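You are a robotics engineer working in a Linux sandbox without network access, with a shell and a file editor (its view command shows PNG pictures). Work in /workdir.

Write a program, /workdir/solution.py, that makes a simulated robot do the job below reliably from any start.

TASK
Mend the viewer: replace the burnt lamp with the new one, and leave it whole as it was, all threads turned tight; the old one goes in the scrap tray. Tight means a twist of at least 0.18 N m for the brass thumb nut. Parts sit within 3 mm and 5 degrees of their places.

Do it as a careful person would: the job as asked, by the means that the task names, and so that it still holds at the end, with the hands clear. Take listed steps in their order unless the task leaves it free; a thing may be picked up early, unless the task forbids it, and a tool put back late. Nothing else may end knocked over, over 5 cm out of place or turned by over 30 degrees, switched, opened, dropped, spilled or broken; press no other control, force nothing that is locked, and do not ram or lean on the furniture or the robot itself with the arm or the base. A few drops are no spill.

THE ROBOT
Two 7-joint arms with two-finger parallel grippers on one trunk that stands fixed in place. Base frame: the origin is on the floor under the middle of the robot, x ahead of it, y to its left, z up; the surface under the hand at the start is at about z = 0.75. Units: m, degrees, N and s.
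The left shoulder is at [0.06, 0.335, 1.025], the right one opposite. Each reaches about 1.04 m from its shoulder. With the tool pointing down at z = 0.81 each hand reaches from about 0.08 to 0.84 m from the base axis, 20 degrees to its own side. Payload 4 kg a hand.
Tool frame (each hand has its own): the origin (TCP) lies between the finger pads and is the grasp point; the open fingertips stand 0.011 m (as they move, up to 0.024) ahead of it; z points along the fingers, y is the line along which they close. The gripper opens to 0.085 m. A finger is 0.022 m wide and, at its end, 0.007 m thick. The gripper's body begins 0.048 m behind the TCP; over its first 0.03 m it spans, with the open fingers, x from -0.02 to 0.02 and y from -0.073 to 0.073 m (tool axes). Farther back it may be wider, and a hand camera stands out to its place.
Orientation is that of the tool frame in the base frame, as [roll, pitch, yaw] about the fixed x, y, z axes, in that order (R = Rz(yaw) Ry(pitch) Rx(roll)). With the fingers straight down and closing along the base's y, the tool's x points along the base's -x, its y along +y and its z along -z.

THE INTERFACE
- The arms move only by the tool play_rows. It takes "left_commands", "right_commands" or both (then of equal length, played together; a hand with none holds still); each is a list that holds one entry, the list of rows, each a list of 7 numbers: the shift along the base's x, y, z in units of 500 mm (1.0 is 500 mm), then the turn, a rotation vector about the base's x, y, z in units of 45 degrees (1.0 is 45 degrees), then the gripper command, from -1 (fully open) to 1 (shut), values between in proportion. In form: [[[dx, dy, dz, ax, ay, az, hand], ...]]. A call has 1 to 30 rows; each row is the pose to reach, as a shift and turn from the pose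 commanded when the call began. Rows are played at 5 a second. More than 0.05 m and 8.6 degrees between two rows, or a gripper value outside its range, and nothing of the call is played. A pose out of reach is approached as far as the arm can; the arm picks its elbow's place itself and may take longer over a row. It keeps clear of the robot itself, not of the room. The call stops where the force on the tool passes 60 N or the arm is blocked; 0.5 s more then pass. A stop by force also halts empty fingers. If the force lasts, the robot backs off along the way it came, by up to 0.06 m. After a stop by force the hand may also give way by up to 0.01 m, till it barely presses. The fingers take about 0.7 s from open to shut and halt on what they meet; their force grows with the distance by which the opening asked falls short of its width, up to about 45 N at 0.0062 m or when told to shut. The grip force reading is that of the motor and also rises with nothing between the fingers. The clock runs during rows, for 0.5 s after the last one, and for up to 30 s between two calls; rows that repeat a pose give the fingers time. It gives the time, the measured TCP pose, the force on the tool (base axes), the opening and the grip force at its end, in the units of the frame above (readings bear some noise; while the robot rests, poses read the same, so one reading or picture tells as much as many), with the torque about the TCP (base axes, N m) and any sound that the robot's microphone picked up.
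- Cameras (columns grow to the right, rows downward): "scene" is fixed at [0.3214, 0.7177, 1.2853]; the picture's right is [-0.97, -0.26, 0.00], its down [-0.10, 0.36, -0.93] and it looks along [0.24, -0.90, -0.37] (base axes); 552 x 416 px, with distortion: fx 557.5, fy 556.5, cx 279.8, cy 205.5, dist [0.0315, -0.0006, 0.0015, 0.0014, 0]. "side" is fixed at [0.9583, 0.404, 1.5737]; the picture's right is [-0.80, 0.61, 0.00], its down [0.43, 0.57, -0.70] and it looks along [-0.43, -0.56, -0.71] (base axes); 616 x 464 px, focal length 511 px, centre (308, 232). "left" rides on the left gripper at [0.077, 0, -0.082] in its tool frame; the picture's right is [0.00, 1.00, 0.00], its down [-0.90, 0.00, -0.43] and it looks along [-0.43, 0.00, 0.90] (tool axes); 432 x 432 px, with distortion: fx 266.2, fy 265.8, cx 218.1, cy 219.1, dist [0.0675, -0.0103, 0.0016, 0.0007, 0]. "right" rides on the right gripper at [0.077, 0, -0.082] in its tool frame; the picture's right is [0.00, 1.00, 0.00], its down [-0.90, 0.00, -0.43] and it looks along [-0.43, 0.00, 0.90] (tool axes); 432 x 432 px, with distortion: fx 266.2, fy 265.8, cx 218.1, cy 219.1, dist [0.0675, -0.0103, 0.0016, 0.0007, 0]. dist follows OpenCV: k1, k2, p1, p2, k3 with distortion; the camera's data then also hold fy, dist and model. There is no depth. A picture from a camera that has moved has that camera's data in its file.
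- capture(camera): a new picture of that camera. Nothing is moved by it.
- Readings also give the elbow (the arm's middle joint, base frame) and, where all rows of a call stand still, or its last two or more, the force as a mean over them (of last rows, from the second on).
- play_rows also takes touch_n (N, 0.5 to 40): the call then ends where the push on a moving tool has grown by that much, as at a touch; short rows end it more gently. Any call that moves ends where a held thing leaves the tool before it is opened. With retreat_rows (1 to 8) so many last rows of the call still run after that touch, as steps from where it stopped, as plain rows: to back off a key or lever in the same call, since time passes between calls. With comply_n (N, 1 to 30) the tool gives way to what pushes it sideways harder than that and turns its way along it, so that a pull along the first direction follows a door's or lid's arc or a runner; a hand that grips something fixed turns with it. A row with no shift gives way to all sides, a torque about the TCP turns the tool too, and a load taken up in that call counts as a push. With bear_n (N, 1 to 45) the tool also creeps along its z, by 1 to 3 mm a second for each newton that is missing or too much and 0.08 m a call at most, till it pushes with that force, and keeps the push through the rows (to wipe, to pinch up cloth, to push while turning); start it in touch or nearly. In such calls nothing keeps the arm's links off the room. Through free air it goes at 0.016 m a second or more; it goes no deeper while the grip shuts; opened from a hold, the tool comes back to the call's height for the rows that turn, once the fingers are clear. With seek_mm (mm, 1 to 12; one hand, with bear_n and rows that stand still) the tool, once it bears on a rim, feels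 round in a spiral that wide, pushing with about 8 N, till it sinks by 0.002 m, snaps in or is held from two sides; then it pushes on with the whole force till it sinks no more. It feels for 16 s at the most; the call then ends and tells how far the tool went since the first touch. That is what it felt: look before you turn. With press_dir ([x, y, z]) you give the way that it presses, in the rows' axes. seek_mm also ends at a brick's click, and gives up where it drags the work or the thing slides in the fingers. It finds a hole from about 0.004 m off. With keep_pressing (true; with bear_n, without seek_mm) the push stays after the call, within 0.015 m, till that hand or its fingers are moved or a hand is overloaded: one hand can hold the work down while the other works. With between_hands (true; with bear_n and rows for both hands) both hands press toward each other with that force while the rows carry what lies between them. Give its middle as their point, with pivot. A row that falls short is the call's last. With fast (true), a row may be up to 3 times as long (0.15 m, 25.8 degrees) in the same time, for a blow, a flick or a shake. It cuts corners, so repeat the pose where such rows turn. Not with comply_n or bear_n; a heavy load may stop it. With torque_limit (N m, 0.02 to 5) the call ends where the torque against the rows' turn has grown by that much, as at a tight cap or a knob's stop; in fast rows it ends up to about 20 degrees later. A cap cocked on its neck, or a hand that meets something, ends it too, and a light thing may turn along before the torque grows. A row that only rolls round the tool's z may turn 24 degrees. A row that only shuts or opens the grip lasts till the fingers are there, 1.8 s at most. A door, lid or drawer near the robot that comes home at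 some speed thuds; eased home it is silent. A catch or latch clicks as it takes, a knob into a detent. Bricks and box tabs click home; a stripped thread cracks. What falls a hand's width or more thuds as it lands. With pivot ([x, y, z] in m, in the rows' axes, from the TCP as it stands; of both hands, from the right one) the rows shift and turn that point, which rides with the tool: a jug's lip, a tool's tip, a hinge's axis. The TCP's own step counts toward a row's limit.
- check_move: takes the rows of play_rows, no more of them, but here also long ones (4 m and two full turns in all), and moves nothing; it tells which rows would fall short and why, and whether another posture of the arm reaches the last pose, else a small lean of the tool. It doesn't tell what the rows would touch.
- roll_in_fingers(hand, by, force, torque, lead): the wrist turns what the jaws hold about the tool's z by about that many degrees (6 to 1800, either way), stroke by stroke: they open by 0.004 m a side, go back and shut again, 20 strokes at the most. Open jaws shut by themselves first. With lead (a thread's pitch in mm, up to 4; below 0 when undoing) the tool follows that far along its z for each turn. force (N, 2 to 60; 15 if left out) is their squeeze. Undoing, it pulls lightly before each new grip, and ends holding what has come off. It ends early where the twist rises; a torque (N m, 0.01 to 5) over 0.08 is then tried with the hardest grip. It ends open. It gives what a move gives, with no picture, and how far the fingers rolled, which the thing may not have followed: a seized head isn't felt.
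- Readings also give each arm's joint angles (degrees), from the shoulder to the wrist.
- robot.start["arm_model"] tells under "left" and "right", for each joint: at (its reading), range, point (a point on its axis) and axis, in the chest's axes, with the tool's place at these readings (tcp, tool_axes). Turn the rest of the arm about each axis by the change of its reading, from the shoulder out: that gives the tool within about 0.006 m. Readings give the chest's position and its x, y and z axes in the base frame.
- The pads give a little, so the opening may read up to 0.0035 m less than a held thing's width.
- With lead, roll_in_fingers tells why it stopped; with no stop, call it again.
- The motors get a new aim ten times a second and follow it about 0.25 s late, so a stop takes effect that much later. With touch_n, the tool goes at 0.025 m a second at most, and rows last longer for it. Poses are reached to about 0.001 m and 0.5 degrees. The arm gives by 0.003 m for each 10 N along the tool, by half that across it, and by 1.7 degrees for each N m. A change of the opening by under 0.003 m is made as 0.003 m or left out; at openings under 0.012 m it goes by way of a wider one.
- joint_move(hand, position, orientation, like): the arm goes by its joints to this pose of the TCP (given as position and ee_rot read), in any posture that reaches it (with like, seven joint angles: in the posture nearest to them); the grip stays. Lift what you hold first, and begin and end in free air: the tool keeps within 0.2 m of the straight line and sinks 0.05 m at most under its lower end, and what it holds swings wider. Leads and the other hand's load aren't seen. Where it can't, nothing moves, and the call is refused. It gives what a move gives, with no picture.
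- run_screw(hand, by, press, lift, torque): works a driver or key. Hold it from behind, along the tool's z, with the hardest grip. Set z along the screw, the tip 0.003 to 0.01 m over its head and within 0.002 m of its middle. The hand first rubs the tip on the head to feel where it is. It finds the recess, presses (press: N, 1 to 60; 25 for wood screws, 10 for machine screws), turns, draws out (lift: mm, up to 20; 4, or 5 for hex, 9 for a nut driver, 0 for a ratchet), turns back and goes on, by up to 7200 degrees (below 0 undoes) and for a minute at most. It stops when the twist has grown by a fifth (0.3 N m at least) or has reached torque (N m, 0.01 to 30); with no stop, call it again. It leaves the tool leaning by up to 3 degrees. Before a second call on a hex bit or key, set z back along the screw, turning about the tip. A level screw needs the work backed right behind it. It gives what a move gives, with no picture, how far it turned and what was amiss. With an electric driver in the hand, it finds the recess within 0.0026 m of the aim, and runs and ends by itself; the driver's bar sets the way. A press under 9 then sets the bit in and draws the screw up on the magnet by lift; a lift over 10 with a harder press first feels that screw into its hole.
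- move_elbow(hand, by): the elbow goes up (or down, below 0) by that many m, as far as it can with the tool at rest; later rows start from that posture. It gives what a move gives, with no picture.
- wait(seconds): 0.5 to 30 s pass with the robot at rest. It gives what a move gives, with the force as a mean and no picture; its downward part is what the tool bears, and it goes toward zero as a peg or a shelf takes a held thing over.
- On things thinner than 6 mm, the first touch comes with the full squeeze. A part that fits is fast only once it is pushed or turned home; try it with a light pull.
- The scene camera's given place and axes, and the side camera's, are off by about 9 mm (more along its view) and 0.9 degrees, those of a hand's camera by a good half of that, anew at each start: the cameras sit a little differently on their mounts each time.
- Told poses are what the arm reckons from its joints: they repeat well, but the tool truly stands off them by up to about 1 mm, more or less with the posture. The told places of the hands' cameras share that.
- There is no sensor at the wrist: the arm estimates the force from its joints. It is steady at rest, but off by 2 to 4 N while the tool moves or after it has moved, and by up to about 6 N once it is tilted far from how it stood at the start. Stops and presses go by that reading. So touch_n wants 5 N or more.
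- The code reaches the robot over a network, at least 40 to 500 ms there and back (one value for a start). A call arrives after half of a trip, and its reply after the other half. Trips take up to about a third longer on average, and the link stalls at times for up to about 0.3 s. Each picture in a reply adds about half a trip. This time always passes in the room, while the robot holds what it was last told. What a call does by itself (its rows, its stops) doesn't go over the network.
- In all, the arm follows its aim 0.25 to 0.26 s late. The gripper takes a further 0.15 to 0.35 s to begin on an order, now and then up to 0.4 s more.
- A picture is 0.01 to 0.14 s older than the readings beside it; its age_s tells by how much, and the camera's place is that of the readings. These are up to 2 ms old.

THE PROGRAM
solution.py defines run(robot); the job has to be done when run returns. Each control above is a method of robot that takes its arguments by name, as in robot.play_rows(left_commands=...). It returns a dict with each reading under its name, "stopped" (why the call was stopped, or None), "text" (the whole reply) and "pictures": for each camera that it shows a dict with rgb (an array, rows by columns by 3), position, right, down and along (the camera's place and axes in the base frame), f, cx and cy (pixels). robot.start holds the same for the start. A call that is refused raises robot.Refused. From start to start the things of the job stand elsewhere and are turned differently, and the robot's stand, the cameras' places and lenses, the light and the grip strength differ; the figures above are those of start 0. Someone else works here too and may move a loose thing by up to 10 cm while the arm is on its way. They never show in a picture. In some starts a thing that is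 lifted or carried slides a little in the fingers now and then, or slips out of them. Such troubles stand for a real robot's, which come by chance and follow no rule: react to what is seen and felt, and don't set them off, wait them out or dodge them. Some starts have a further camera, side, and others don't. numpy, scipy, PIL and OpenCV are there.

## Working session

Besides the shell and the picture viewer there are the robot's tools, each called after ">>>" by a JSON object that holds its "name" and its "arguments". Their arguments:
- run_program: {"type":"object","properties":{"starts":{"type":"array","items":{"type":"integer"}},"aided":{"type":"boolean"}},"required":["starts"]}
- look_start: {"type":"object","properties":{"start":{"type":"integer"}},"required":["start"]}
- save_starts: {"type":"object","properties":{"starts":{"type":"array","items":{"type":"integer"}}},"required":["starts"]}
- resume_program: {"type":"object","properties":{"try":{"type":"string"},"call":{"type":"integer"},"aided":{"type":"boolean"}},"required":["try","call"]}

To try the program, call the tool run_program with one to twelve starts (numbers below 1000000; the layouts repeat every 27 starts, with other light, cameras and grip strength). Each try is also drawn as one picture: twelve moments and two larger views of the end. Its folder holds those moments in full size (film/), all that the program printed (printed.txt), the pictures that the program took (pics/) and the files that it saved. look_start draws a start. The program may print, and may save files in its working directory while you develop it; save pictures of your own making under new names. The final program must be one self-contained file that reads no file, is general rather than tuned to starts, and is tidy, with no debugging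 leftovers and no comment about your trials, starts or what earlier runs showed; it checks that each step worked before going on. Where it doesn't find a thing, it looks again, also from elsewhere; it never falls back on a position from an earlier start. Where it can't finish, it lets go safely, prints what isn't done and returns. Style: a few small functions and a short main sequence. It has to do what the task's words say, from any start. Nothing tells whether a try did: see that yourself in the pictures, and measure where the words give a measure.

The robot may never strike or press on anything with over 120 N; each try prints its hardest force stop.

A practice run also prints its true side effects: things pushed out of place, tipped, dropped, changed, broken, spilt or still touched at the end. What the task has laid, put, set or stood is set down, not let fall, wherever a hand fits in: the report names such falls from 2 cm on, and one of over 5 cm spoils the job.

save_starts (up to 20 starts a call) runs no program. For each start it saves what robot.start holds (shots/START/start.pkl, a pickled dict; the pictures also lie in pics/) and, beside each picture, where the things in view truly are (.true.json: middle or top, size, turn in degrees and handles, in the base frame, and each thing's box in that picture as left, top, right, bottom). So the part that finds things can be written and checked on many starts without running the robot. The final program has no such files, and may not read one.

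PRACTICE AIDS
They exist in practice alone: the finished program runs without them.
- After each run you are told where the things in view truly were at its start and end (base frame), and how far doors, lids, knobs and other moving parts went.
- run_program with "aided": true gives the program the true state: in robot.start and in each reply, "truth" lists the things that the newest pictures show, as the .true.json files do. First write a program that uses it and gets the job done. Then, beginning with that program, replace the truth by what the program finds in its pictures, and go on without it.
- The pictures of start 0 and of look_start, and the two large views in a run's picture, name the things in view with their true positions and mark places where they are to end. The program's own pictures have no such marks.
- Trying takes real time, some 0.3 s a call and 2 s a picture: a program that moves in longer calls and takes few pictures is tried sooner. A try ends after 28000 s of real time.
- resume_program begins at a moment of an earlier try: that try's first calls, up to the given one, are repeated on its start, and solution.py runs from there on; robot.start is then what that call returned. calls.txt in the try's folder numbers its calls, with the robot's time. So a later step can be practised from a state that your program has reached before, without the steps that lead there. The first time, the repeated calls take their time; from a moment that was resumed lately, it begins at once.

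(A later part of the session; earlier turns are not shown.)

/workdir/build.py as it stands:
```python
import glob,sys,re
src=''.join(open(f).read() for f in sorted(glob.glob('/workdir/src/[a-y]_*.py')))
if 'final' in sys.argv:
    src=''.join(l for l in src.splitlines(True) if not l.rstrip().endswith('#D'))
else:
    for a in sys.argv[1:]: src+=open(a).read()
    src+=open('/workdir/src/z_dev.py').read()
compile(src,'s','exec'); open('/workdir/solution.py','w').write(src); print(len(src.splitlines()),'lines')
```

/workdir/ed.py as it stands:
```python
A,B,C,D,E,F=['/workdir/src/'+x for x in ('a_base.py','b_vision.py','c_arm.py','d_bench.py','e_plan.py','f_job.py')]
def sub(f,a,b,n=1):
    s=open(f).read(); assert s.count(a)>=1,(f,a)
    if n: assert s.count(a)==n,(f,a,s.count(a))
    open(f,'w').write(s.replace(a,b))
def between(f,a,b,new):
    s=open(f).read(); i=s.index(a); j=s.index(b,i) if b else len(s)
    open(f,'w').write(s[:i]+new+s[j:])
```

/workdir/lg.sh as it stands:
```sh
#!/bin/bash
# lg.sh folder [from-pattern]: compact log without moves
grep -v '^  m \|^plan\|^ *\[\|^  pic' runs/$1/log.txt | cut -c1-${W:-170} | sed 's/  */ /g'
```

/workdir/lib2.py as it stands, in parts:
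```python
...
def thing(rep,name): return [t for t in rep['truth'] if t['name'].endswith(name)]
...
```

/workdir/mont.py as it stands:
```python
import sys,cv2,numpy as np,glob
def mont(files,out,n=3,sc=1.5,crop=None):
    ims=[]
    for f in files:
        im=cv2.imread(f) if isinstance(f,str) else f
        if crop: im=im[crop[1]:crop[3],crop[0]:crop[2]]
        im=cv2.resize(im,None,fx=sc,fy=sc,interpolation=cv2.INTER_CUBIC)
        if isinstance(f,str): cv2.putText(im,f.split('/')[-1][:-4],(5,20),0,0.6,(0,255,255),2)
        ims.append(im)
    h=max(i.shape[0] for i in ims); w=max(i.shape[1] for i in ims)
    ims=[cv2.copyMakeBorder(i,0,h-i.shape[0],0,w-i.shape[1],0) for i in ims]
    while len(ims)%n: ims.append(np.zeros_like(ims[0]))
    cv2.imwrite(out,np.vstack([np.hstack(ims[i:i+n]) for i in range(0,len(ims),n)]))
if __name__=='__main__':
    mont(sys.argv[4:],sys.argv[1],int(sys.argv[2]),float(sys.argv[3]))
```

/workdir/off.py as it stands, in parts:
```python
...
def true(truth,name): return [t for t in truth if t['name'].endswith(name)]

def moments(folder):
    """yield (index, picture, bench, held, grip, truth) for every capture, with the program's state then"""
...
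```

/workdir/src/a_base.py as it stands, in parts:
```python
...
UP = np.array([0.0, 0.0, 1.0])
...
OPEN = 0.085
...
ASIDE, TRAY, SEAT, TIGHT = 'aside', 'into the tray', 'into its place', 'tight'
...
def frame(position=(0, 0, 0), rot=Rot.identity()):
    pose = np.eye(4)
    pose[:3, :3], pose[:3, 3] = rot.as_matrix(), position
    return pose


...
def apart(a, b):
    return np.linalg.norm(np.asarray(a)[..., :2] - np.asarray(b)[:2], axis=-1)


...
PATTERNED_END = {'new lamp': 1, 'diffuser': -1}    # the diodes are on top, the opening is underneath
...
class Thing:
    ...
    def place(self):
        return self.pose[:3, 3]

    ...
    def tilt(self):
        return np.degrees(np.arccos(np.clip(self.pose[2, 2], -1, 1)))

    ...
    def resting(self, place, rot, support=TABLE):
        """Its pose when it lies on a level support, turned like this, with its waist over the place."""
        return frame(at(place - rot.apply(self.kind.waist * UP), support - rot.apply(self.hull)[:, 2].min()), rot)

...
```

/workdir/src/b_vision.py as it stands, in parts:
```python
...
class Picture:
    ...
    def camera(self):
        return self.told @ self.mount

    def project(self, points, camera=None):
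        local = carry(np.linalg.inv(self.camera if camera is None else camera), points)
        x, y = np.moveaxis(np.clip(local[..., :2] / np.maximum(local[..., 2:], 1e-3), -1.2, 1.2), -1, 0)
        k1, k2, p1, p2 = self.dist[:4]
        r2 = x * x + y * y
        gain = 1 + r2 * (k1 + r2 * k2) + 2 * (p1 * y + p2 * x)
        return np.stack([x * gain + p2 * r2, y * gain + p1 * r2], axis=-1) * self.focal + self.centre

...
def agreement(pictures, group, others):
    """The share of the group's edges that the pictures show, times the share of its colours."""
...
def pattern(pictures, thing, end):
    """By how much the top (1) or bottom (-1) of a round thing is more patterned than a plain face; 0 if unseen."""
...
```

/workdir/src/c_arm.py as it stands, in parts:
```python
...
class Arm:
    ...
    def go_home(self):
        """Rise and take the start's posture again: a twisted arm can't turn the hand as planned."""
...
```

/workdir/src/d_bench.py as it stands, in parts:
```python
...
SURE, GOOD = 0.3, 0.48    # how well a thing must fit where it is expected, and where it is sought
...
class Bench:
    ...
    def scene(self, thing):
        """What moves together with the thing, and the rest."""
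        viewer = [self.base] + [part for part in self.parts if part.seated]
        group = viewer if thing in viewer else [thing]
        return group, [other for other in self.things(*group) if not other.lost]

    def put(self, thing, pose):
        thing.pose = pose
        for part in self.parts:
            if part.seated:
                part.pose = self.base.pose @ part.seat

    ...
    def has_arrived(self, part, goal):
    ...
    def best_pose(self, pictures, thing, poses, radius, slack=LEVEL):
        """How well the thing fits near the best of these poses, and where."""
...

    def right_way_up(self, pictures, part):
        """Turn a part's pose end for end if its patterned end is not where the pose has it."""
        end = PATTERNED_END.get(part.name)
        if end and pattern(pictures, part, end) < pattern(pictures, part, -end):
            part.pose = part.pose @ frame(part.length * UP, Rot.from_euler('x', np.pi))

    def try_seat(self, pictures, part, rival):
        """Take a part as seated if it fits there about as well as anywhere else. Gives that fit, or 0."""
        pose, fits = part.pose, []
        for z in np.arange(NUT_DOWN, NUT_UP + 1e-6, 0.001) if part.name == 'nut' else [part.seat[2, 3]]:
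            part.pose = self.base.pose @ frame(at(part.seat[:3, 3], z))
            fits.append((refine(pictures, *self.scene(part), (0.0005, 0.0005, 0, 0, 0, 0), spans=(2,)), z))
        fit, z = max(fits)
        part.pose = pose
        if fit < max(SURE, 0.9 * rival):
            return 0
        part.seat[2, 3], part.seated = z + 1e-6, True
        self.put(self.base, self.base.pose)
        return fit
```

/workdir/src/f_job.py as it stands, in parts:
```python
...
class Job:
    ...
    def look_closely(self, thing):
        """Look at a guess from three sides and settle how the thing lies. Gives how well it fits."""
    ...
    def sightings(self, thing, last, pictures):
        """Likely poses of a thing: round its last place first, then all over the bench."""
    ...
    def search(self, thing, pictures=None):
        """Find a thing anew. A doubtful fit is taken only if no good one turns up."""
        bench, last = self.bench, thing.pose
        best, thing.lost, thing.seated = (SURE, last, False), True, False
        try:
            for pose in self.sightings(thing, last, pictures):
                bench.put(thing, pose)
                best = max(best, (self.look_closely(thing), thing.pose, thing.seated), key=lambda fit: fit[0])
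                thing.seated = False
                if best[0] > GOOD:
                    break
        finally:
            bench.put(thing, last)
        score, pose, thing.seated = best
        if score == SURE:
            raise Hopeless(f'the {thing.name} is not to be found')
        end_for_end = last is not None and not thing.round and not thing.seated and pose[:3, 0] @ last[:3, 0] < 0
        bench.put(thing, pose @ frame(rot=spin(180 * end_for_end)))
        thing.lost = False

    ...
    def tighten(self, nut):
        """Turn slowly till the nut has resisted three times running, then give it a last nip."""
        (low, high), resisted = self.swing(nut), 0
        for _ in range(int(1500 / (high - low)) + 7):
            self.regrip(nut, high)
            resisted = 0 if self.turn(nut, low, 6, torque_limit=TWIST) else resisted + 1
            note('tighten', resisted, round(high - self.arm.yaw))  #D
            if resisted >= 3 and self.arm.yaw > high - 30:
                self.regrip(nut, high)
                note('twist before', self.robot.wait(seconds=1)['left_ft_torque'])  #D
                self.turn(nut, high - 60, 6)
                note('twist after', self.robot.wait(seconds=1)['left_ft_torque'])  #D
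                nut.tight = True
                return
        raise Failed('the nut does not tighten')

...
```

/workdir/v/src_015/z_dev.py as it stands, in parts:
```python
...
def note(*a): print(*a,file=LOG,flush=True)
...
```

View /workdir/v/a.png

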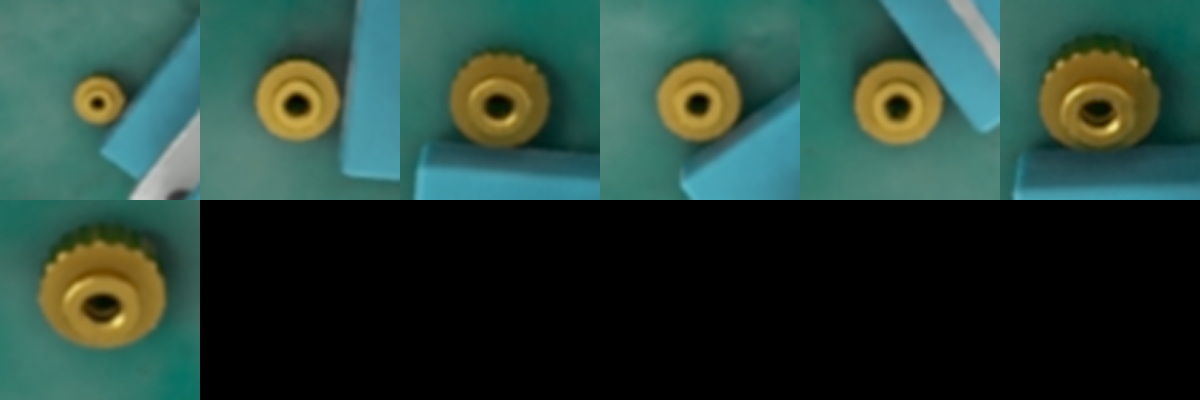

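```bash
cd /workdir && cat > t22.py <<'EOF'
from off import *
import sys,glob
for run in sys.argv[1:]:
    ms=list(moments('runs/'+run)); n=0
    for k,st,make in ms:
        if st['held'] is not None: continue
        p,b,held,grip=make()
        for part in b.nuts:
            if part.pose is None or part.seated or part.place[2]>0.77: continue
            ts=[t for t in true(p.truth or [],'nut') if 'centre' in t and t['centre'][2]<0.77 and apart(t['centre'],part.place)<0.02]
            if not ts: continue
            t=ts[0]; d=np.linalg.norm(p.camera[:3,3]-t['centre'])
            if d>0.27 or np.linalg.norm(p.project(np.array([t['centre']]))[0]-216)>110: continue
            out=[]
            for tip in (0,180):
                pose=part.resting(np.array(t['centre']),Rot.from_euler('x',tip,degrees=True))
                sc,pose=b.best_pose([p],part,[pose],0.004); out.append(sc)
            print(run,k,'true tilt',t['tilt'],'d %.2f'%d,'up %.2f flip %.2f ratio %.2f'%(*out,out[1]/(out[0]+1e-9)),flush=True); n+=1
        if n>=7: break
EOF
python3 t22.py 015_start70 015_start66 015_start67 015_start68 015_start71 015_start72 014_start54 014_start55 014_start56 2>&1 | awk '{print $1,$2,$5,$7,$9,$11,$13}' | column -c 200
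```

```text
bash: column: command not found
```

```bash
cd /workdir && python3 t22.py 015_start70 015_start66 015_start67 015_start68 015_start71 015_start72 014_start54 014_start55 014_start56 2>&1 | awk '{print substr($1,10),$2,"t"$5,$7,$9,$11,$13}' | paste - - - 
```

```text
70 14 t0 0.18 0.74 0.33 0.45	70 19 t180 0.23 0.67 0.74 1.10	70 22 t180 0.26 0.77 0.76 0.99
70 23 t180 0.19 0.45 0.75 1.67	66 72 t90 0.27 0.30 0.19 0.63	66 160 t90 0.27 0.33 0.31 0.96
66 164 t90 0.26 0.35 0.31 0.91	66 190 t90 0.27 0.36 0.19 0.54	66 227 t90 0.26 0.25 0.19 0.76
66 253 t90 0.26 0.30 0.34 1.14	66 317 t90 0.25 0.30 0.18 0.61	67 14 t0 0.18 0.76 0.34 0.44
67 18 t0 0.19 0.76 0.43 0.57	67 31 t0 0.22 0.86 0.52 0.61	67 32 t0 0.23 0.75 0.39 0.53
67 33 t0 0.19 0.72 0.37 0.51	68 16 t90 0.23 0.23 0.23 1.02	68 17 t90 0.23 0.19 0.23 1.24
68 18 t90 0.19 0.13 0.22 1.64	68 21 t180 0.15 0.51 0.80 1.58	68 25 t0 0.18 0.74 0.34 0.46
68 38 t180 0.25 0.67 0.79 1.18	68 108 t180 0.25 0.67 0.81 1.20	71 14 t0 0.19 0.74 0.30 0.41
71 18 t0 0.19 0.76 0.32 0.42	71 26 t0 0.25 0.76 0.44 0.58	72 14 t0 0.18 0.75 0.33 0.43
72 18 t0 0.26 0.83 0.47 0.57	72 19 t0 0.23 0.81 0.34 0.42	72 20 t0 0.17 0.75 0.39 0.52
72 23 t0 0.17 0.78 0.38 0.49	72 60 t0 0.26 0.75 0.36 0.48	72 61 t0 0.22 0.75 0.45 0.59
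54 14 t0 0.18 0.78 0.33 0.42	54 18 t0 0.18 0.78 0.32 0.41	54 30 t0 0.24 0.84 0.48 0.57
54 69 t0 0.24 0.80 0.48 0.61	54 90 t0 0.18 0.77 0.37 0.48	54 95 t0 0.23 0.78 0.44 0.57
55 14 t0 0.18 0.75 0.35 0.47	55 18 t0 0.18 0.77 0.34 0.44	55 86 t0 0.18 0.80 0.33 0.41
55 91 t0 0.18 0.75 0.35 0.47	56 14 t0 0.18 0.73 0.31 0.42	56 18 t0 0.18 0.76 0.36 0.47
56 86 t0 0.18 0.77 0.29 0.37	56 91 t0 0.18 0.72 0.34 0.46	56 101 t0 0.18 0.75 0.31 0.42
56 102 t0 0.18 0.76 0.29 0.38		
```

```bash
cd /workdir && cp -r src v/src_017 && cat > e1.py <<'EOF'
from ed import *
between(D,'    def right_way_up(','    def try_seat(','''    def right_way_up(self, pictures, part):
        """Turn a part's pose end for end if the pictures show its pattern or collar at the other end."""
        pose, end = part.pose, PATTERNED_END.get(part.name)
        flipped = pose @ frame(part.length * UP, Rot.from_euler('x', np.pi))
        if end and pattern(pictures, part, end) < pattern(pictures, part, -end):
            part.pose = flipped
        elif part.name == 'nut' and part.tilt() < 45:
            fit, part.pose = agreement(pictures, *self.scene(part)), flipped
            if agreement(pictures, *self.scene(part)) < 0.85 * fit:
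                part.pose = pose

''')
between(F,'        try:\n            for pose in self.sightings(thing, last, pictures):','        score, pose, thing.seated = best','''        try:
            for pose in self.sightings(thing, last, pictures):
                bench.put(thing, pose)
                try:
                    best = max(best, (self.look_closely(thing), thing.pose, thing.seated), key=lambda fit: fit[0])
                except Failed:
                    self.arm.go_home()
                thing.seated = False
                if best[0] > GOOD:
                    break
        finally:
            bench.put(thing, last)
''')
EOF
python3 e1.py && grep -n "slip\|dropped" runs/01[234]*/printed.txt | cut -c1-200 | head -20; grep -h -B3 'slipped out' runs/01[34]*/log.txt | cut -c1-260 | head -40
```

```text
runs/013_start27/printed.txt:2:Starting over: the part slipped out of the fingers.
runs/013_start53/printed.txt:2:Starting over: the part slipped out of the fingers.
runs/014_start57/printed.txt:1:Starting over: the part slipped out of the fingers.
runs/014_start61/printed.txt:1:Starting over: the part slipped out of the fingers.
runs/014_start63/printed.txt:1:Starting over: the part slipped out of the fingers.
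runs/014_start64/printed.txt:2:Starting over: the part slipped out of the fingers.
  m t573.6 [ 0.42 -0.22  1.08] y151 l12.0 e0.0 err [ 0.5  0.9 -1.1] r[-0.1  0.2  0.3] F[ 2.1  0.7 -2.4] gap 0.0499  
  pic 59 call 292
  m t576.5 [0.42 0.   1.08] y159 l12.0 e0.0 err [  0.1 -15.2  -1.3] r[-0.   0.  -0.4] F[ 1.3 -1.5 -0.8] gap 0.0268  heard: thud | stopped in row 11 (left hand): the held thing left the tool; the commanded pose is now the measured one
!! mishap the part slipped out of the fingers
--
  m t582.5 [0.42 0.   1.08] y159 l12.0 e0.0 err [0.6 0.7 0.1] r[0.1 0.2 0.1] F[ 0.  -1.2 -4.9] gap 0.0499  
  pic 61 call 301
  m t583.9 [0.42 0.22 1.08] y171 l12.0 e0.0 err [   1.1 -135.     0.6] r[-0.  -0.1 -7.8] F[ 0.7 -2.2 -2.1] gap 0.0365  heard: thud | stopped in row 5 (left hand): the held thing left the tool; the commanded pose is now the measured one
!! mishap the part slipped out of the fingers
--
  m t347.6 [0.5607 0.024  0.916 ] y195 l0.0 e0.0 err [-0.4  0.4 -0.7] r[ 0.1 -0.2  0. ] F[-2.3  3.5  0.9] gap 0.0339  
  pic 20 call 134
  m t349.8 [0.5607 0.024  0.959 ] y195 l0.0 e0.0 err [ 0.2  0.3 -0.2] r[ 0.1 -0.2  0.1] F[-1.4  1.2 -1.5] gap 0.0000  stopped in row 4 (left hand): the held thing left the tool; the commanded pose is now the measured one
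!! mishap the part slipped out of the fingers
--
  m t458.4 [0.5522 0.0667 0.787 ] y151 l0.0 e0.0 err [ 0.3 -0.3  0.2] r[-0.  -0.2 -0.6] F[0.8 2.2 1.1] gap 0.0296  
  pic 40 call 207
  m t460.8 [0.5522 0.0667 0.893 ] y151 l0.0 e0.0 err [ -0.4  -0.3 -28.7] r[-0.  -0.2 -0.6] F[ 0.8  1.1 -0.3] gap 0.0000  stopped in row 7 (left hand): the held thing left the tool; the commanded pose is now the measured one
!! mishap the part slipped out of the fingers
--
  m t398.4 [0.6271 0.1278 0.815 ] y136 l0.0 e0.0 err [-0.1  0.4 -0.3] r[-0.   0.3 -0.1] F[ 0.4 -0.2 -0.2] gap 0.0501  
  pic 32 call 184
  m t400.0 [0.6271 0.1278 0.92  ] y136 l0.0 e0.0 err [  0.6   0.4 -53.6] r[-0.1 -0.2 -0.1] F[-1.5  0.  -1.4] gap 0.0393  stopped in row 5 (left hand): the held thing left the tool; the commanded pose is now the measured one
!! mishap the part slipped out of the fingers
--
  pic 91 call 430
  m t816.4 [ 0.4656 -0.1108  0.782 ] y162 l0.0 e0.0 err [ 0.3  0.1 -0.5] r[ 0.2 -0.1  0.1] F[-1.6  0.4 -0.2] gap 0.0300  
  m t818.0 [0.5125 0.0029 0.931 ] y114 l-0.0 e0.0 err [-37.3 -90.  -71.3] r[ 0.   0.1 38.8] F[-1.4  0.2 -2. ] gap 0.0000  stopped in row 5 (left hand): the held thing left the tool; the commanded pose is now the measured one
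!! mishap the part slipped out of the fingers
```

```bash
cd /workdir && cat > drop.py <<'EOF'

# ---- development: injected drops
DROP={'rng':None,'seen':set(),'left':None,'held':None}
def inject(robot,name,kw):
    j=DEV.get('job')
    if name!='play_rows' or 'left_commands' not in kw or not j: return None
    if DROP['rng'] is None: DROP['rng']=np.random.default_rng(int(robot.start['pictures']['left']['rgb'].astype(int).sum())%100000)
    rng=DROP['rng']; part=j.held
    if part is None or part.seated: DROP['held']=None; return None
    if DROP['held'] is not part:
        DROP['held']=part; key=(id(part),j.bench.has_arrived(j.bench.burnt_lamp,TRAY))
        DROP['left']=rng.uniform(0.04,0.2) if key not in DROP['seen'] and rng.random()<CHANCE else None; DROP['seen'].add(key)
    rows=kw['left_commands'][0]
    if DROP['left'] is None or len(kw)>1: return None
    way=np.cumsum(0.5*np.linalg.norm(np.diff(np.vstack([np.zeros(3),np.array(rows)[:,:3]]),axis=0),axis=1))
    if way[-1]<=DROP['left']: DROP['left']-=way[-1]; return None
    n=int(np.argmax(way>DROP['left']))+1; DROP['left']=None
    g=1-2*min(OPEN,j.arm.gap+0.006)/OPEN
    rows=(rows[:max(0,n-2)]+[r[:6]+[g] for r in rows[max(0,n-2):n+1]])[:28]
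    r=robot.play_rows(left_commands=[rows+[rows[-1]]]); r=dict(robot.play_rows(left_commands=[[[0,0,0,0,0,0,1]]]))
    note('INJECT',part.name,r['left_position'],r['left_finger_gap']); r['stopped']='injected'
    return r
CHANCE=0.2
EOF
python3 build.py
```

```text
1454 lines
```

>>> {"name": "run_program", "arguments": {"starts": [74,75,76,77,78,79,80,81,82,83]}}

```text
start 74: the program ran to its end; ended at 1185 s after 529 calls; force stops 0; side effects: none; picture: runs/018_start74/film.png
truly, at the start (base frame, m): viewer base middle [0.637, 0.067, 0.821], turned -152.0 degrees; lamp middle [0.625, 0.236, 0.763], turned 80.0 degrees; white diffuser middle [0.637, 0.067, 0.79], turned -152.0 degrees; stage plate middle [0.637, 0.067, 0.814], turned -152.0 degrees; camera bridge middle [0.637, 0.067, 0.901], turned -152.0 degrees; black spacer sleeve middle [0.699, 0.101, 0.845], turned -152.0 degrees; black spacer sleeve middle [0.576, 0.034, 0.845], turned -152.0 degrees; brass thumb nut middle [0.699, 0.101, 0.889], turned -152.0 degrees; brass thumb nut middle [0.576, 0.034, 0.889], turned -152.0 degrees; scrap tray top [0.57, -0.215, 0.753], turned 90.0 degrees; scrap tray middle [0.57, -0.215, 0.77], turned -90.0 degrees
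truly, at the end (base frame, m): viewer base middle [0.637, 0.067, 0.821], turned -152.0 degrees; lamp middle [0.637, 0.067, 0.785], turned 91.0 degrees; white diffuser middle [0.638, 0.067, 0.79], turned -107.0 degrees; stage plate middle [0.638, 0.067, 0.814], turned -152.0 degrees; camera bridge middle [0.638, 0.068, 0.901], turned -152.0 degrees; black spacer sleeve middle [0.699, 0.101, 0.845], turned -154.0 degrees; black spacer sleeve middle [0.576, 0.034, 0.845], turned -166.0 degrees; brass thumb nut middle [0.699, 0.101, 0.889], turned -147.0 degrees; brass thumb nut middle [0.576, 0.034, 0.89], turned -82.0 degrees; burnt lamp middle [0.57, -0.216, 0.766], turned -159.0 degrees; scrap tray top [0.57, -0.215, 0.753], turned 90.0 degrees; leaflet middle [0.883, -0.022, 0.883], turned -84.0 degrees; scrap tray middle [0.57, -0.215, 0.77], turned -90.0 degrees
Starting over: the part slipped out of the fingers.

start 75: the program ran to its end; ended at 1006 s after 521 calls; force stops 0; side effects: none; picture: runs/018_start75/film.png
truly, at the start (base frame, m): viewer base middle [0.697, 0.115, 0.821], turned -91.0 degrees; lamp middle [0.511, 0.065, 0.763], turned 178.0 degrees; white diffuser middle [0.697, 0.115, 0.79], turned -91.0 degrees; stage plate middle [0.697, 0.115, 0.814], turned -91.0 degrees; camera bridge middle [0.697, 0.115, 0.901], turned -91.0 degrees; black spacer sleeve middle [0.699, 0.185, 0.845], turned -91.0 degrees; black spacer sleeve middle [0.696, 0.045, 0.845], turned -91.0 degrees; brass thumb nut middle [0.699, 0.185, 0.889], turned -91.0 degrees; brass thumb nut middle [0.696, 0.045, 0.889], turned -91.0 degrees; scrap tray top [0.57, -0.215, 0.753], turned 90.0 degrees
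truly, at the end (base frame, m): viewer base middle [0.698, 0.115, 0.821], turned -91.0 degrees; lamp middle [0.698, 0.116, 0.785], turned -140.0 degrees; white diffuser middle [0.698, 0.115, 0.79], turned -97.0 degrees; stage plate middle [0.698, 0.115, 0.814], turned -91.0 degrees; camera bridge middle [0.697, 0.115, 0.901], turned -91.0 degrees; black spacer sleeve middle [0.699, 0.186, 0.845], turned -92.0 degrees; black spacer sleeve middle [0.696, 0.046, 0.845], turned -98.0 degrees; brass thumb nut middle [0.699, 0.185, 0.889], turned 145.0 degrees; brass thumb nut middle [0.696, 0.045, 0.89], turned -112.0 degrees; burnt lamp middle [0.572, -0.216, 0.766], turned 136.0 degrees; scrap tray top [0.57, -0.215, 0.753], turned 90.0 degrees; leaflet middle [0.958, 0.111, 0.883], turned -85.0 degrees; scrap tray middle [0.57, -0.215, 0.77], turned -90.0 degrees

start 76: the program ran to its end; ended at 961 s after 517 calls; force stops 0; side effects: none; picture: runs/018_start76/film.png
truly, at the start (base frame, m): viewer base middle [0.587, 0.062, 0.821], turned -99.0 degrees; lamp middle [0.733, 0.229, 0.763], turned 102.0 degrees; white diffuser middle [0.587, 0.062, 0.79], turned -99.0 degrees; stage plate middle [0.587, 0.062, 0.814], turned -99.0 degrees; camera bridge middle [0.587, 0.062, 0.901], turned -99.0 degrees; black spacer sleeve middle [0.598, 0.132, 0.845], turned -99.0 degrees; black spacer sleeve middle [0.576, -0.007, 0.845], turned -99.0 degrees; brass thumb nut middle [0.598, 0.132, 0.889], turned -99.0 degrees; brass thumb nut middle [0.576, -0.007, 0.889], turned -99.0 degrees; scrap tray top [0.658, -0.158, 0.753], turned -112.0 degrees
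truly, at the end (base frame, m): viewer base middle [0.587, 0.063, 0.821], turned -99.0 degrees; lamp middle [0.587, 0.062, 0.785], turned 99.0 degrees; white diffuser middle [0.588, 0.062, 0.79], turned -136.0 degrees; stage plate middle [0.587, 0.063, 0.814], turned -99.0 degrees; camera bridge middle [0.587, 0.063, 0.901], turned -99.0 degrees; black spacer sleeve middle [0.599, 0.131, 0.845], turned -89.0 degrees; black spacer sleeve middle [0.576, -0.007, 0.845], turned -97.0 degrees; brass thumb nut middle [0.598, 0.132, 0.889], turned 147.0 degrees; brass thumb nut middle [0.576, -0.007, 0.89], turned -62.0 degrees; burnt lamp middle [0.658, -0.16, 0.766], turned -92.0 degrees; scrap tray top [0.658, -0.158, 0.753], turned -112.0 degrees; scrap tray middle [0.658, -0.158, 0.77], turned 68.0 degrees

start 77: the program ran to its end; ended at 1068 s after 528 calls; force stops 0; side effects: none; picture: runs/018_start77/film.png
truly, at the start (base frame, m): viewer base middle [0.539, -0.014, 0.821], turned -88.0 degrees; lamp middle [0.51, 0.12, 0.763], turned 90.0 degrees; white diffuser middle [0.539, -0.014, 0.79], turned -88.0 degrees; stage plate middle [0.539, -0.014, 0.814], turned -88.0 degrees; camera bridge middle [0.539, -0.014, 0.901], turned -88.0 degrees; black spacer sleeve middle [0.537, 0.056, 0.845], turned -88.0 degrees; black spacer sleeve middle [0.54, -0.084, 0.845], turned -88.0 degrees; brass thumb nut middle [0.537, 0.056, 0.889], turned -88.0 degrees; brass thumb nut middle [0.54, -0.084, 0.889], turned -88.0 degrees; scrap tray top [0.57, -0.265, 0.753], turned 90.0 degrees; scrap tray middle [0.57, -0.265, 0.77], turned -90.0 degrees
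truly, at the end (base frame, m): viewer base middle [0.538, -0.014, 0.821], turned -88.0 degrees; lamp middle [0.538, -0.015, 0.785], turned 65.0 degrees; white diffuser middle [0.538, -0.014, 0.79], turned -106.0 degrees; stage plate middle [0.538, -0.015, 0.814], turned -88.0 degrees; camera bridge middle [0.538, -0.014, 0.901], turned -89.0 degrees; black spacer sleeve middle [0.537, 0.055, 0.845], turned -89.0 degrees; black spacer sleeve middle [0.54, -0.084, 0.845], turned -85.0 degrees; brass thumb nut middle [0.536, 0.056, 0.889], turned 133.0 degrees; brass thumb nut middle [0.54, -0.084, 0.89], turned -39.0 degrees; burnt lamp middle [0.57, -0.266, 0.766], turned -86.0 degrees; scrap tray top [0.57, -0.265, 0.753], turned 90.0 degrees; scrap tray middle [0.57, -0.265, 0.77], turned -90.0 degrees; leaflet middle [0.88, -0.113, 0.883], turned -110.0 degrees
Starting over: the bridge is not where it should be.

start 78: the program ran to its end; ended at 1023 s after 524 calls; force stops 0; side effects: none; picture: runs/018_start78/film.png
truly, at the start (base frame, m): viewer base middle [0.693, 0.141, 0.821], turned -64.0 degrees; lamp middle [0.54, 0.029, 0.763], turned -12.0 degrees; white diffuser middle [0.693, 0.141, 0.79], turned -64.0 degrees; stage plate middle [0.693, 0.141, 0.814], turned -64.0 degrees; camera bridge middle [0.693, 0.141, 0.901], turned -64.0 degrees; black spacer sleeve middle [0.662, 0.204, 0.845], turned -64.0 degrees; black spacer sleeve middle [0.724, 0.079, 0.845], turned -64.0 degrees; brass thumb nut middle [0.662, 0.204, 0.889], turned -64.0 degrees; brass thumb nut middle [0.724, 0.079, 0.889], turned -64.0 degrees; scrap tray top [0.567, -0.101, 0.753], turned 47.0 degrees; scrap tray middle [0.567, -0.101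, 0.77], turned -133.0 degrees
truly, at the end (base frame, m): viewer base middle [0.693, 0.142, 0.821], turned -64.0 degrees; lamp middle [0.693, 0.142, 0.785], turned -11.0 degrees; white diffuser middle [0.693, 0.142, 0.79], turned -80.0 degrees; stage plate middle [0.693, 0.142, 0.814], turned -64.0 degrees; camera bridge middle [0.692, 0.142, 0.901], turned -64.0 degrees; black spacer sleeve middle [0.662, 0.205, 0.845], turned -84.0 degrees; black spacer sleeve middle [0.724, 0.079, 0.845], turned -50.0 degrees; brass thumb nut middle [0.662, 0.205, 0.889], turned 173.0 degrees; brass thumb nut middle [0.724, 0.079, 0.889], turned -16.0 degrees; burnt lamp middle [0.569, -0.101, 0.766], turned -57.0 degrees; scrap tray top [0.567, -0.101, 0.753], turned 47.0 degrees; leaflet middle [0.917, -0.052, 0.883], turned -84.0 degrees; scrap tray middle [0.567, -0.101, 0.77], turned -133.0 degrees

start 79: the program ran to its end; ended at 964 s after 518 calls; force stops 0; side effects: none; picture: runs/018_start79/film.png
truly, at the start (base frame, m): viewer base middle [0.623, 0.104, 0.821], turned -97.0 degrees; lamp middle [0.457, 0.028, 0.763], turned 143.0 degrees; white diffuser middle [0.623, 0.104, 0.79], turned -97.0 degrees; stage plate middle [0.623, 0.104, 0.814], turned -97.0 degrees; camera bridge middle [0.623, 0.104, 0.901], turned -97.0 degrees; black spacer sleeve middle [0.632, 0.174, 0.845], turned -97.0 degrees; black spacer sleeve middle [0.615, 0.035, 0.845], turned -97.0 degrees; brass thumb nut middle [0.632, 0.174, 0.889], turned -97.0 degrees; brass thumb nut middle [0.615, 0.035, 0.889], turned -97.0 degrees; scrap tray top [0.581, -0.089, 0.753], turned -18.0 degrees; green catch cup middle [0.515, 0.435, 0.771], turned -90.0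 degrees
truly, at the end (base frame, m): viewer base middle [0.623, 0.104, 0.821], turned -97.0 degrees; lamp middle [0.624, 0.104, 0.785], turned 143.0 degrees; white diffuser middle [0.624, 0.104, 0.79], turned -110.0 degrees; stage plate middle [0.624, 0.104, 0.814], turned -97.0 degrees; camera bridge middle [0.623, 0.104, 0.901], turned -98.0 degrees; black spacer sleeve middle [0.632, 0.174, 0.845], turned -97.0 degrees; black spacer sleeve middle [0.614, 0.035, 0.845], turned -97.0 degrees; brass thumb nut middle [0.632, 0.174, 0.889], turned 142.0 degrees; brass thumb nut middle [0.615, 0.035, 0.89], turned -116.0 degrees; burnt lamp middle [0.58, -0.09, 0.766], turned -99.0 degrees; scrap tray top [0.581, -0.089, 0.753], turned -18.0 degrees; scrap tray middle [0.581, -0.089, 0.77], turned 162.0 degrees; leaflet middle [0.861, 0.048, 0.883], turned -81.0 degrees

start 80: the program ran to its end; ended at 1015 s after 516 calls; force stops 0; side effects: none; picture: runs/018_start80/film.png
truly, at the start (base frame, m): viewer base middle [0.598, -0.059, 0.821], turned -90.0 degrees; lamp middle [0.417, 0.044, 0.763], turned 65.0 degrees; white diffuser middle [0.598, -0.059, 0.79], turned -90.0 degrees; stage plate middle [0.598, -0.059, 0.814], turned -90.0 degrees; camera bridge middle [0.598, -0.059, 0.901], turned -90.0 degrees; black spacer sleeve middle [0.599, 0.011, 0.845], turned -90.0 degrees; black spacer sleeve middle [0.598, -0.129, 0.845], turned -90.0 degrees; brass thumb nut middle [0.599, 0.011, 0.889], turned -90.0 degrees; brass thumb nut middle [0.598, -0.129, 0.889], turned -90.0 degrees; scrap tray top [0.52, -0.265, 0.753], turned 90.0 degrees
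truly, at the end (base frame, m): viewer base middle [0.598, -0.059, 0.821], turned -90.0 degrees; lamp middle [0.598, -0.06, 0.785], turned 53.0 degrees; white diffuser middle [0.598, -0.06, 0.79], turned -105.0 degrees; stage plate middle [0.598, -0.059, 0.814], turned -90.0 degrees; camera bridge middle [0.597, -0.059, 0.901], turned -91.0 degrees; black spacer sleeve middle [0.598, 0.01, 0.845], turned -80.0 degrees; black spacer sleeve middle [0.597, -0.13, 0.845], turned -85.0 degrees; brass thumb nut middle [0.598, 0.011, 0.889], turned -113.0 degrees; brass thumb nut middle [0.597, -0.129, 0.89], turned -9.0 degrees; burnt lamp middle [0.52, -0.266, 0.766], turned -61.0 degrees; scrap tray top [0.52, -0.265, 0.753], turned 90.0 degrees; leaflet middle [0.826, -0.141, 0.883], turned -80.0 degrees; scrap tray middle [0.52, -0.265, 0.77], turned -90.0 degrees

start 81: the program ran to its end; ended at 944 s after 519 calls; force stops 0; side effects: none; picture: runs/018_start81/film.png
truly, at the start (base frame, m): viewer base middle [0.482, -0.01, 0.821], turned -60.0 degrees; lamp middle [0.593, -0.215, 0.763], turned 90.0 degrees; white diffuser middle [0.482, -0.01, 0.79], turned -60.0 degrees; stage plate middle [0.482, -0.01, 0.814], turned -60.0 degrees; camera bridge middle [0.482, -0.01, 0.901], turned -60.0 degrees; black spacer sleeve middle [0.447, 0.051, 0.845], turned -60.0 degrees; black spacer sleeve middle [0.517, -0.07, 0.845], turned -60.0 degrees; brass thumb nut middle [0.447, 0.051, 0.889], turned -60.0 degrees; brass thumb nut middle [0.518, -0.07, 0.889], turned -60.0 degrees; scrap tray top [0.73, -0.007, 0.753], turned -44.0 degrees
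truly, at the end (base frame, m): viewer base middle [0.482, -0.01, 0.821], turned -60.0 degrees; lamp middle [0.482, -0.01, 0.785], turned 80.0 degrees; white diffuser middle [0.482, -0.01, 0.79], turned -33.0 degrees; stage plate middle [0.482, -0.01, 0.814], turned -60.0 degrees; camera bridge middle [0.481, -0.009, 0.901], turned -60.0 degrees; black spacer sleeve middle [0.446, 0.05, 0.845], turned -52.0 degrees; black spacer sleeve middle [0.517, -0.071, 0.845], turned -69.0 degrees; brass thumb nut middle [0.446, 0.051, 0.889], turned -40.0 degrees; brass thumb nut middle [0.517, -0.07, 0.89], turned 21.0 degrees; burnt lamp middle [0.731, -0.007, 0.766], turned -17.0 degrees; scrap tray top [0.73, -0.007, 0.753], turned -44.0 degrees; scrap tray middle [0.73, -0.007, 0.77], turned 136.0 degrees

start 82: the program ran to its end; ended at 1018 s after 521 calls; force stops 0; side effects: none; picture: runs/018_start82/film.png
truly, at the start (base frame, m): viewer base middle [0.728, 0.145, 0.821], turned -102.0 degrees; lamp middle [0.489, 0.106, 0.763], turned 128.0 degrees; white diffuser middle [0.728, 0.145, 0.79], turned -102.0 degrees; stage plate middle [0.728, 0.145, 0.814], turned -102.0 degrees; camera bridge middle [0.728, 0.145, 0.901], turned -102.0 degrees; black spacer sleeve middle [0.742, 0.213, 0.845], turned -102.0 degrees; black spacer sleeve middle [0.713, 0.076, 0.845], turned -102.0 degrees; brass thumb nut middle [0.742, 0.213, 0.889], turned -102.0 degrees; brass thumb nut middle [0.713, 0.076, 0.889], turned -102.0 degrees; scrap tray top [0.66, -0.135, 0.753], turned -133.0 degrees; scrap tray middle [0.66, -0.135, 0.77], turned 47.0 degrees
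truly, at the end (base frame, m): viewer base middle [0.727, 0.145, 0.821], turned -102.0 degrees; lamp middle [0.727, 0.145, 0.785], turned 126.0 degrees; white diffuser middle [0.727, 0.145, 0.79], turned -103.0 degrees; stage plate middle [0.727, 0.145, 0.814], turned -102.0 degrees; camera bridge middle [0.727, 0.145, 0.901], turned -102.0 degrees; black spacer sleeve middle [0.742, 0.213, 0.845], turned -105.0 degrees; black spacer sleeve middle [0.712, 0.076, 0.845], turned -86.0 degrees; brass thumb nut middle [0.741, 0.213, 0.889], turned 115.0 degrees; brass thumb nut middle [0.713, 0.076, 0.89], turned -53.0 degrees; burnt lamp middle [0.66, -0.136, 0.766], turned -94.0 degrees; scrap tray top [0.66, -0.135, 0.753], turned -133.0 degrees; scrap tray middle [0.66, -0.135, 0.77], turned 47.0 degrees; leaflet middle [1.014, 0.066, 0.883], turned -94.0 degrees

start 83: the program ran to its end; ended at 1233 s after 529 calls; force stops 0; side effects: none; picture: runs/018_start83/film.png
truly, at the start (base frame, m): viewer base middle [0.642, 0.112, 0.821], turned -43.0 degrees; lamp middle [0.671, -0.107, 0.763], turned -168.0 degrees; white diffuser middle [0.642, 0.112, 0.79], turned -43.0 degrees; stage plate middle [0.642, 0.112, 0.814], turned -43.0 degrees; camera bridge middle [0.642, 0.112, 0.901], turned -43.0 degrees; black spacer sleeve middle [0.591, 0.16, 0.845], turned -43.0 degrees; black spacer sleeve middle [0.693, 0.064, 0.845], turned -43.0 degrees; brass thumb nut middle [0.591, 0.16, 0.889], turned -43.0 degrees; brass thumb nut middle [0.693, 0.064, 0.889], turned -43.0 degrees; scrap tray top [0.57, -0.215, 0.753], turned 90.0 degrees; scrap tray middle [0.57, -0.215, 0.77], turned -90.0 degrees
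truly, at the end (base frame, m): viewer base middle [0.642, 0.112, 0.821], turned -43.0 degrees; lamp middle [0.642, 0.113, 0.785], turned -102.0 degrees; white diffuser middle [0.642, 0.113, 0.79], turned -30.0 degrees; stage plate middle [0.642, 0.112, 0.814], turned -43.0 degrees; camera bridge middle [0.641, 0.112, 0.901], turned -43.0 degrees; black spacer sleeve middle [0.591, 0.161, 0.845], turned -44.0 degrees; black spacer sleeve middle [0.692, 0.064, 0.845], turned -54.0 degrees; brass thumb nut middle [0.591, 0.16, 0.889], turned -21.0 degrees; brass thumb nut middle [0.693, 0.064, 0.89], turned 70.0 degrees; burnt lamp middle [0.571, -0.215, 0.766], turned 6.0 degrees; scrap tray top [0.57, -0.215, 0.753], turned 90.0 degrees; leaflet middle [0.918, -0.07, 0.883], turned -77.0 degrees; scrap tray middle [0.57, -0.215, 0.77], turned -90.0 degrees
Starting over: the fingers missed the new lamp.
```

```bash
cd /workdir && for r in runs/018_*; do echo "$r $(grep 'twist\|^tighten' $r/log.txt | sed 's/tighten /T/; s/twist before/b/; s/twist after/a/' | awk '{ if ($1=="a"||$1=="b") {gsub(/[\]\[,]/,""); printf "%s:%s ",$1,$4} else printf "%s/%s ",$1,$2}')"; done; for s in 74 77 83; do echo "--- $s"; ./lg.sh 018_start$s | grep -B3 -A9 'mishap' | cut -c1-150; done; grep -c 'nudge\|^home' runs/018_*/log.txt | paste -s
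```

```text
runs/018_start74 T1/214 T2/26 T3/6 b:-0.17 a:-0.05 T1/3 T2/2 T3/2 b:0.08 a:0.35 
runs/018_start75 T1/254 T2/5 T3/10 b:0.02 a:0.22 T1/5 T2/12 T3/32 T4/11 b:0.09 a:0.22 
runs/018_start76 T1/228 T2/3 T3/3 b:0.18 a:0.06 T1/21 T2/20 T3/4 b:0.0 a:0.17 
runs/018_start77 T1/205 T2/26 T3/2 b:0.04 a:0.3 T1/14 T2/3 T3/6 b:0.07 a:0.2 
runs/018_start78 T1/215 T2/3 T3/3 b:0.07 a:0.44 T1/54 T2/1 T3/1 b:0.1 a:0.37 
runs/018_start79 T1/218 T2/14 T3/5 b:-0.03 a:0.21 T1/29 T2/8 T3/18 b:-0.04 a:0.06 
runs/018_start80 T1/232 T2/2 T3/3 b:0.24 a:0.28 T1/6 T2/15 T3/2 b:0.06 a:0.33 
runs/018_start81 T1/204 T2/8 T3/15 b:-0.1 a:-0.05 T1/11 T2/16 T3/3 b:0.03 a:0.13 
runs/018_start82 T1/226 T2/6 T3/45 T4/13 b:-0.01 a:0.29 T1/58 T2/1 T3/1 b:0.09 a:-0.06 
runs/018_start83 T1/234 T2/6 T3/4 b:0.08 a:0.08 T1/10 T2/24 T3/12 b:-0.03 a:0.3 
--- 74
FIT confirm sleeve 0.76 [0.4201 0.1296 0.75 ] tilt 0.0 moved [ 0.5 -0.3 0. ] 
== plate aside
FIT confirm plate 0.69 [0.6377 0.0674 0.808 ] tilt 0.0 moved [0. 0. 0.] 
!! mishap the part slipped out of the fingers
search plate None [(1.0, [0.638, 0.067, 0.808]), (0.8, [0.638, 0.067, 0.808]), (0.19, [0.816, -0.021, 0.75]), (0.16, [0.831, -0.161, 0.75]), (0.09, [0
FIT close plate 0.68 [0.6376 0.0671 0.808 ] tilt 0.0 moved [-0.3 -0.2 0. ] 
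== plate aside
FIT confirm plate 0.68 [0.6379 0.0673 0.808 ] tilt 0.0 moved [0. 0. 0.] 
hold plate 79 zero 0.94 best 0.94 [0. 0.]
FIT confirm plate 0.76 [0.5103 0.3093 0.75 ] tilt 0.0 moved [-0.1 -0.8 0. ] 
== diffuser aside
FIT confirm diffuser 0.78 [0.6378 0.067 0.772 ] tilt 0.0 moved [0. 0. 0.] 
hold diffuser 59 zero 0.96 best 0.96 [0. 0.]
--- 77
FIT confirm sleeve 0.70 [0.5361 0.0551 0.82 ] tilt 0.0 moved [0. 0. 0.] 
== bridge into its place
FIT confirm bridge 0.01 [0.6794 0.0538 0.75 ] tilt 0.0 moved [ 4.8 -0.6 0. ] 
!! mishap the bridge is not where it should be
search bridge None [(0.74, [0.69, 0.132, 0.75]), (0.27, [0.418, -0.094, 0.768]), (0.26, [0.414, 0.406, 0.768]), (0.23, [0.526, -0.078, 0.82]), (0.19, 
FIT close bridge 0.75 [0.6894 0.1319 0.75 ] tilt 0.0 moved [0. 0. 0.] 
== bridge into its place
FIT confirm bridge 0.76 [0.6894 0.1317 0.75 ] tilt 0.0 moved [-0. -0.2 0. ] 
hold bridge 153 zero 0.26 best 0.64 [5.5 0. ]
FIT confirm base 0.65 [ 0.5384 -0.0146 0.75 ] tilt 0.0 moved [ 0.2 -0.2 0. ] 
hold bridge 153 zero 0.33 best 0.65 [6. 0.]
hold bridge 153 zero 0.29 best 0.78 [6. 0.]
hold bridge 153 zero 0.42 best 0.63 [5.5 0. ]
--- 83
FIT confirm burnt lamp 0.46 [ 0.5692 -0.2161 0.753 ] tilt 0.0 moved [0.9 0.2 0. ] 
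== new lamp into its place
FIT confirm new lamp 0.58 [ 0.6692 -0.1086 0.75 ] tilt 0.0 moved [ 0.5 -1. 0. ] 
!! mishap the fingers missed the new lamp
search new lamp None [(0.83, [0.765, -0.103, 0.75]), (0.22, [0.888, -0.277, 0.765]), (0.18, [0.432, -0.33, 0.765]), (0.15, [0.721, -0.5, 0.765]), (0.1
FIT close new lamp 0.76 [ 0.7646 -0.103 0.75 ] tilt 0.0 moved [0. 0. 0.] 
== new lamp into its place
FIT confirm new lamp 0.54 [ 0.7656 -0.1043 0.75 ] tilt 0.0 moved [ 0.9 -1.3 0. ] 
hold new lamp 51 zero 0.62 best 0.62 [0. 0.]
FIT confirm base 0.68 [0.6405 0.1097 0.75 ] tilt 0.0 moved [-0.4 -1. 0. ] 
shift 1.2
hold new lamp 51 zero 0.72 best 0.72 [0. 0.]
hold new lamp 51 zero 0.74 best 0.74 [0. 0.]
runs/018_start74/log.txt:0	runs/018_start75/log.txt:0	runs/018_start76/log.txt:0	runs/018_start77/log.txt:0	runs/018_start78/log.txt:0	runs/018_start79/log.txt:0	runs/018_start80/log.txt:0	runs/018_start81/log.txt:0	runs/018_start82/log.txt:0	runs/018_start83/log.txt:0
```

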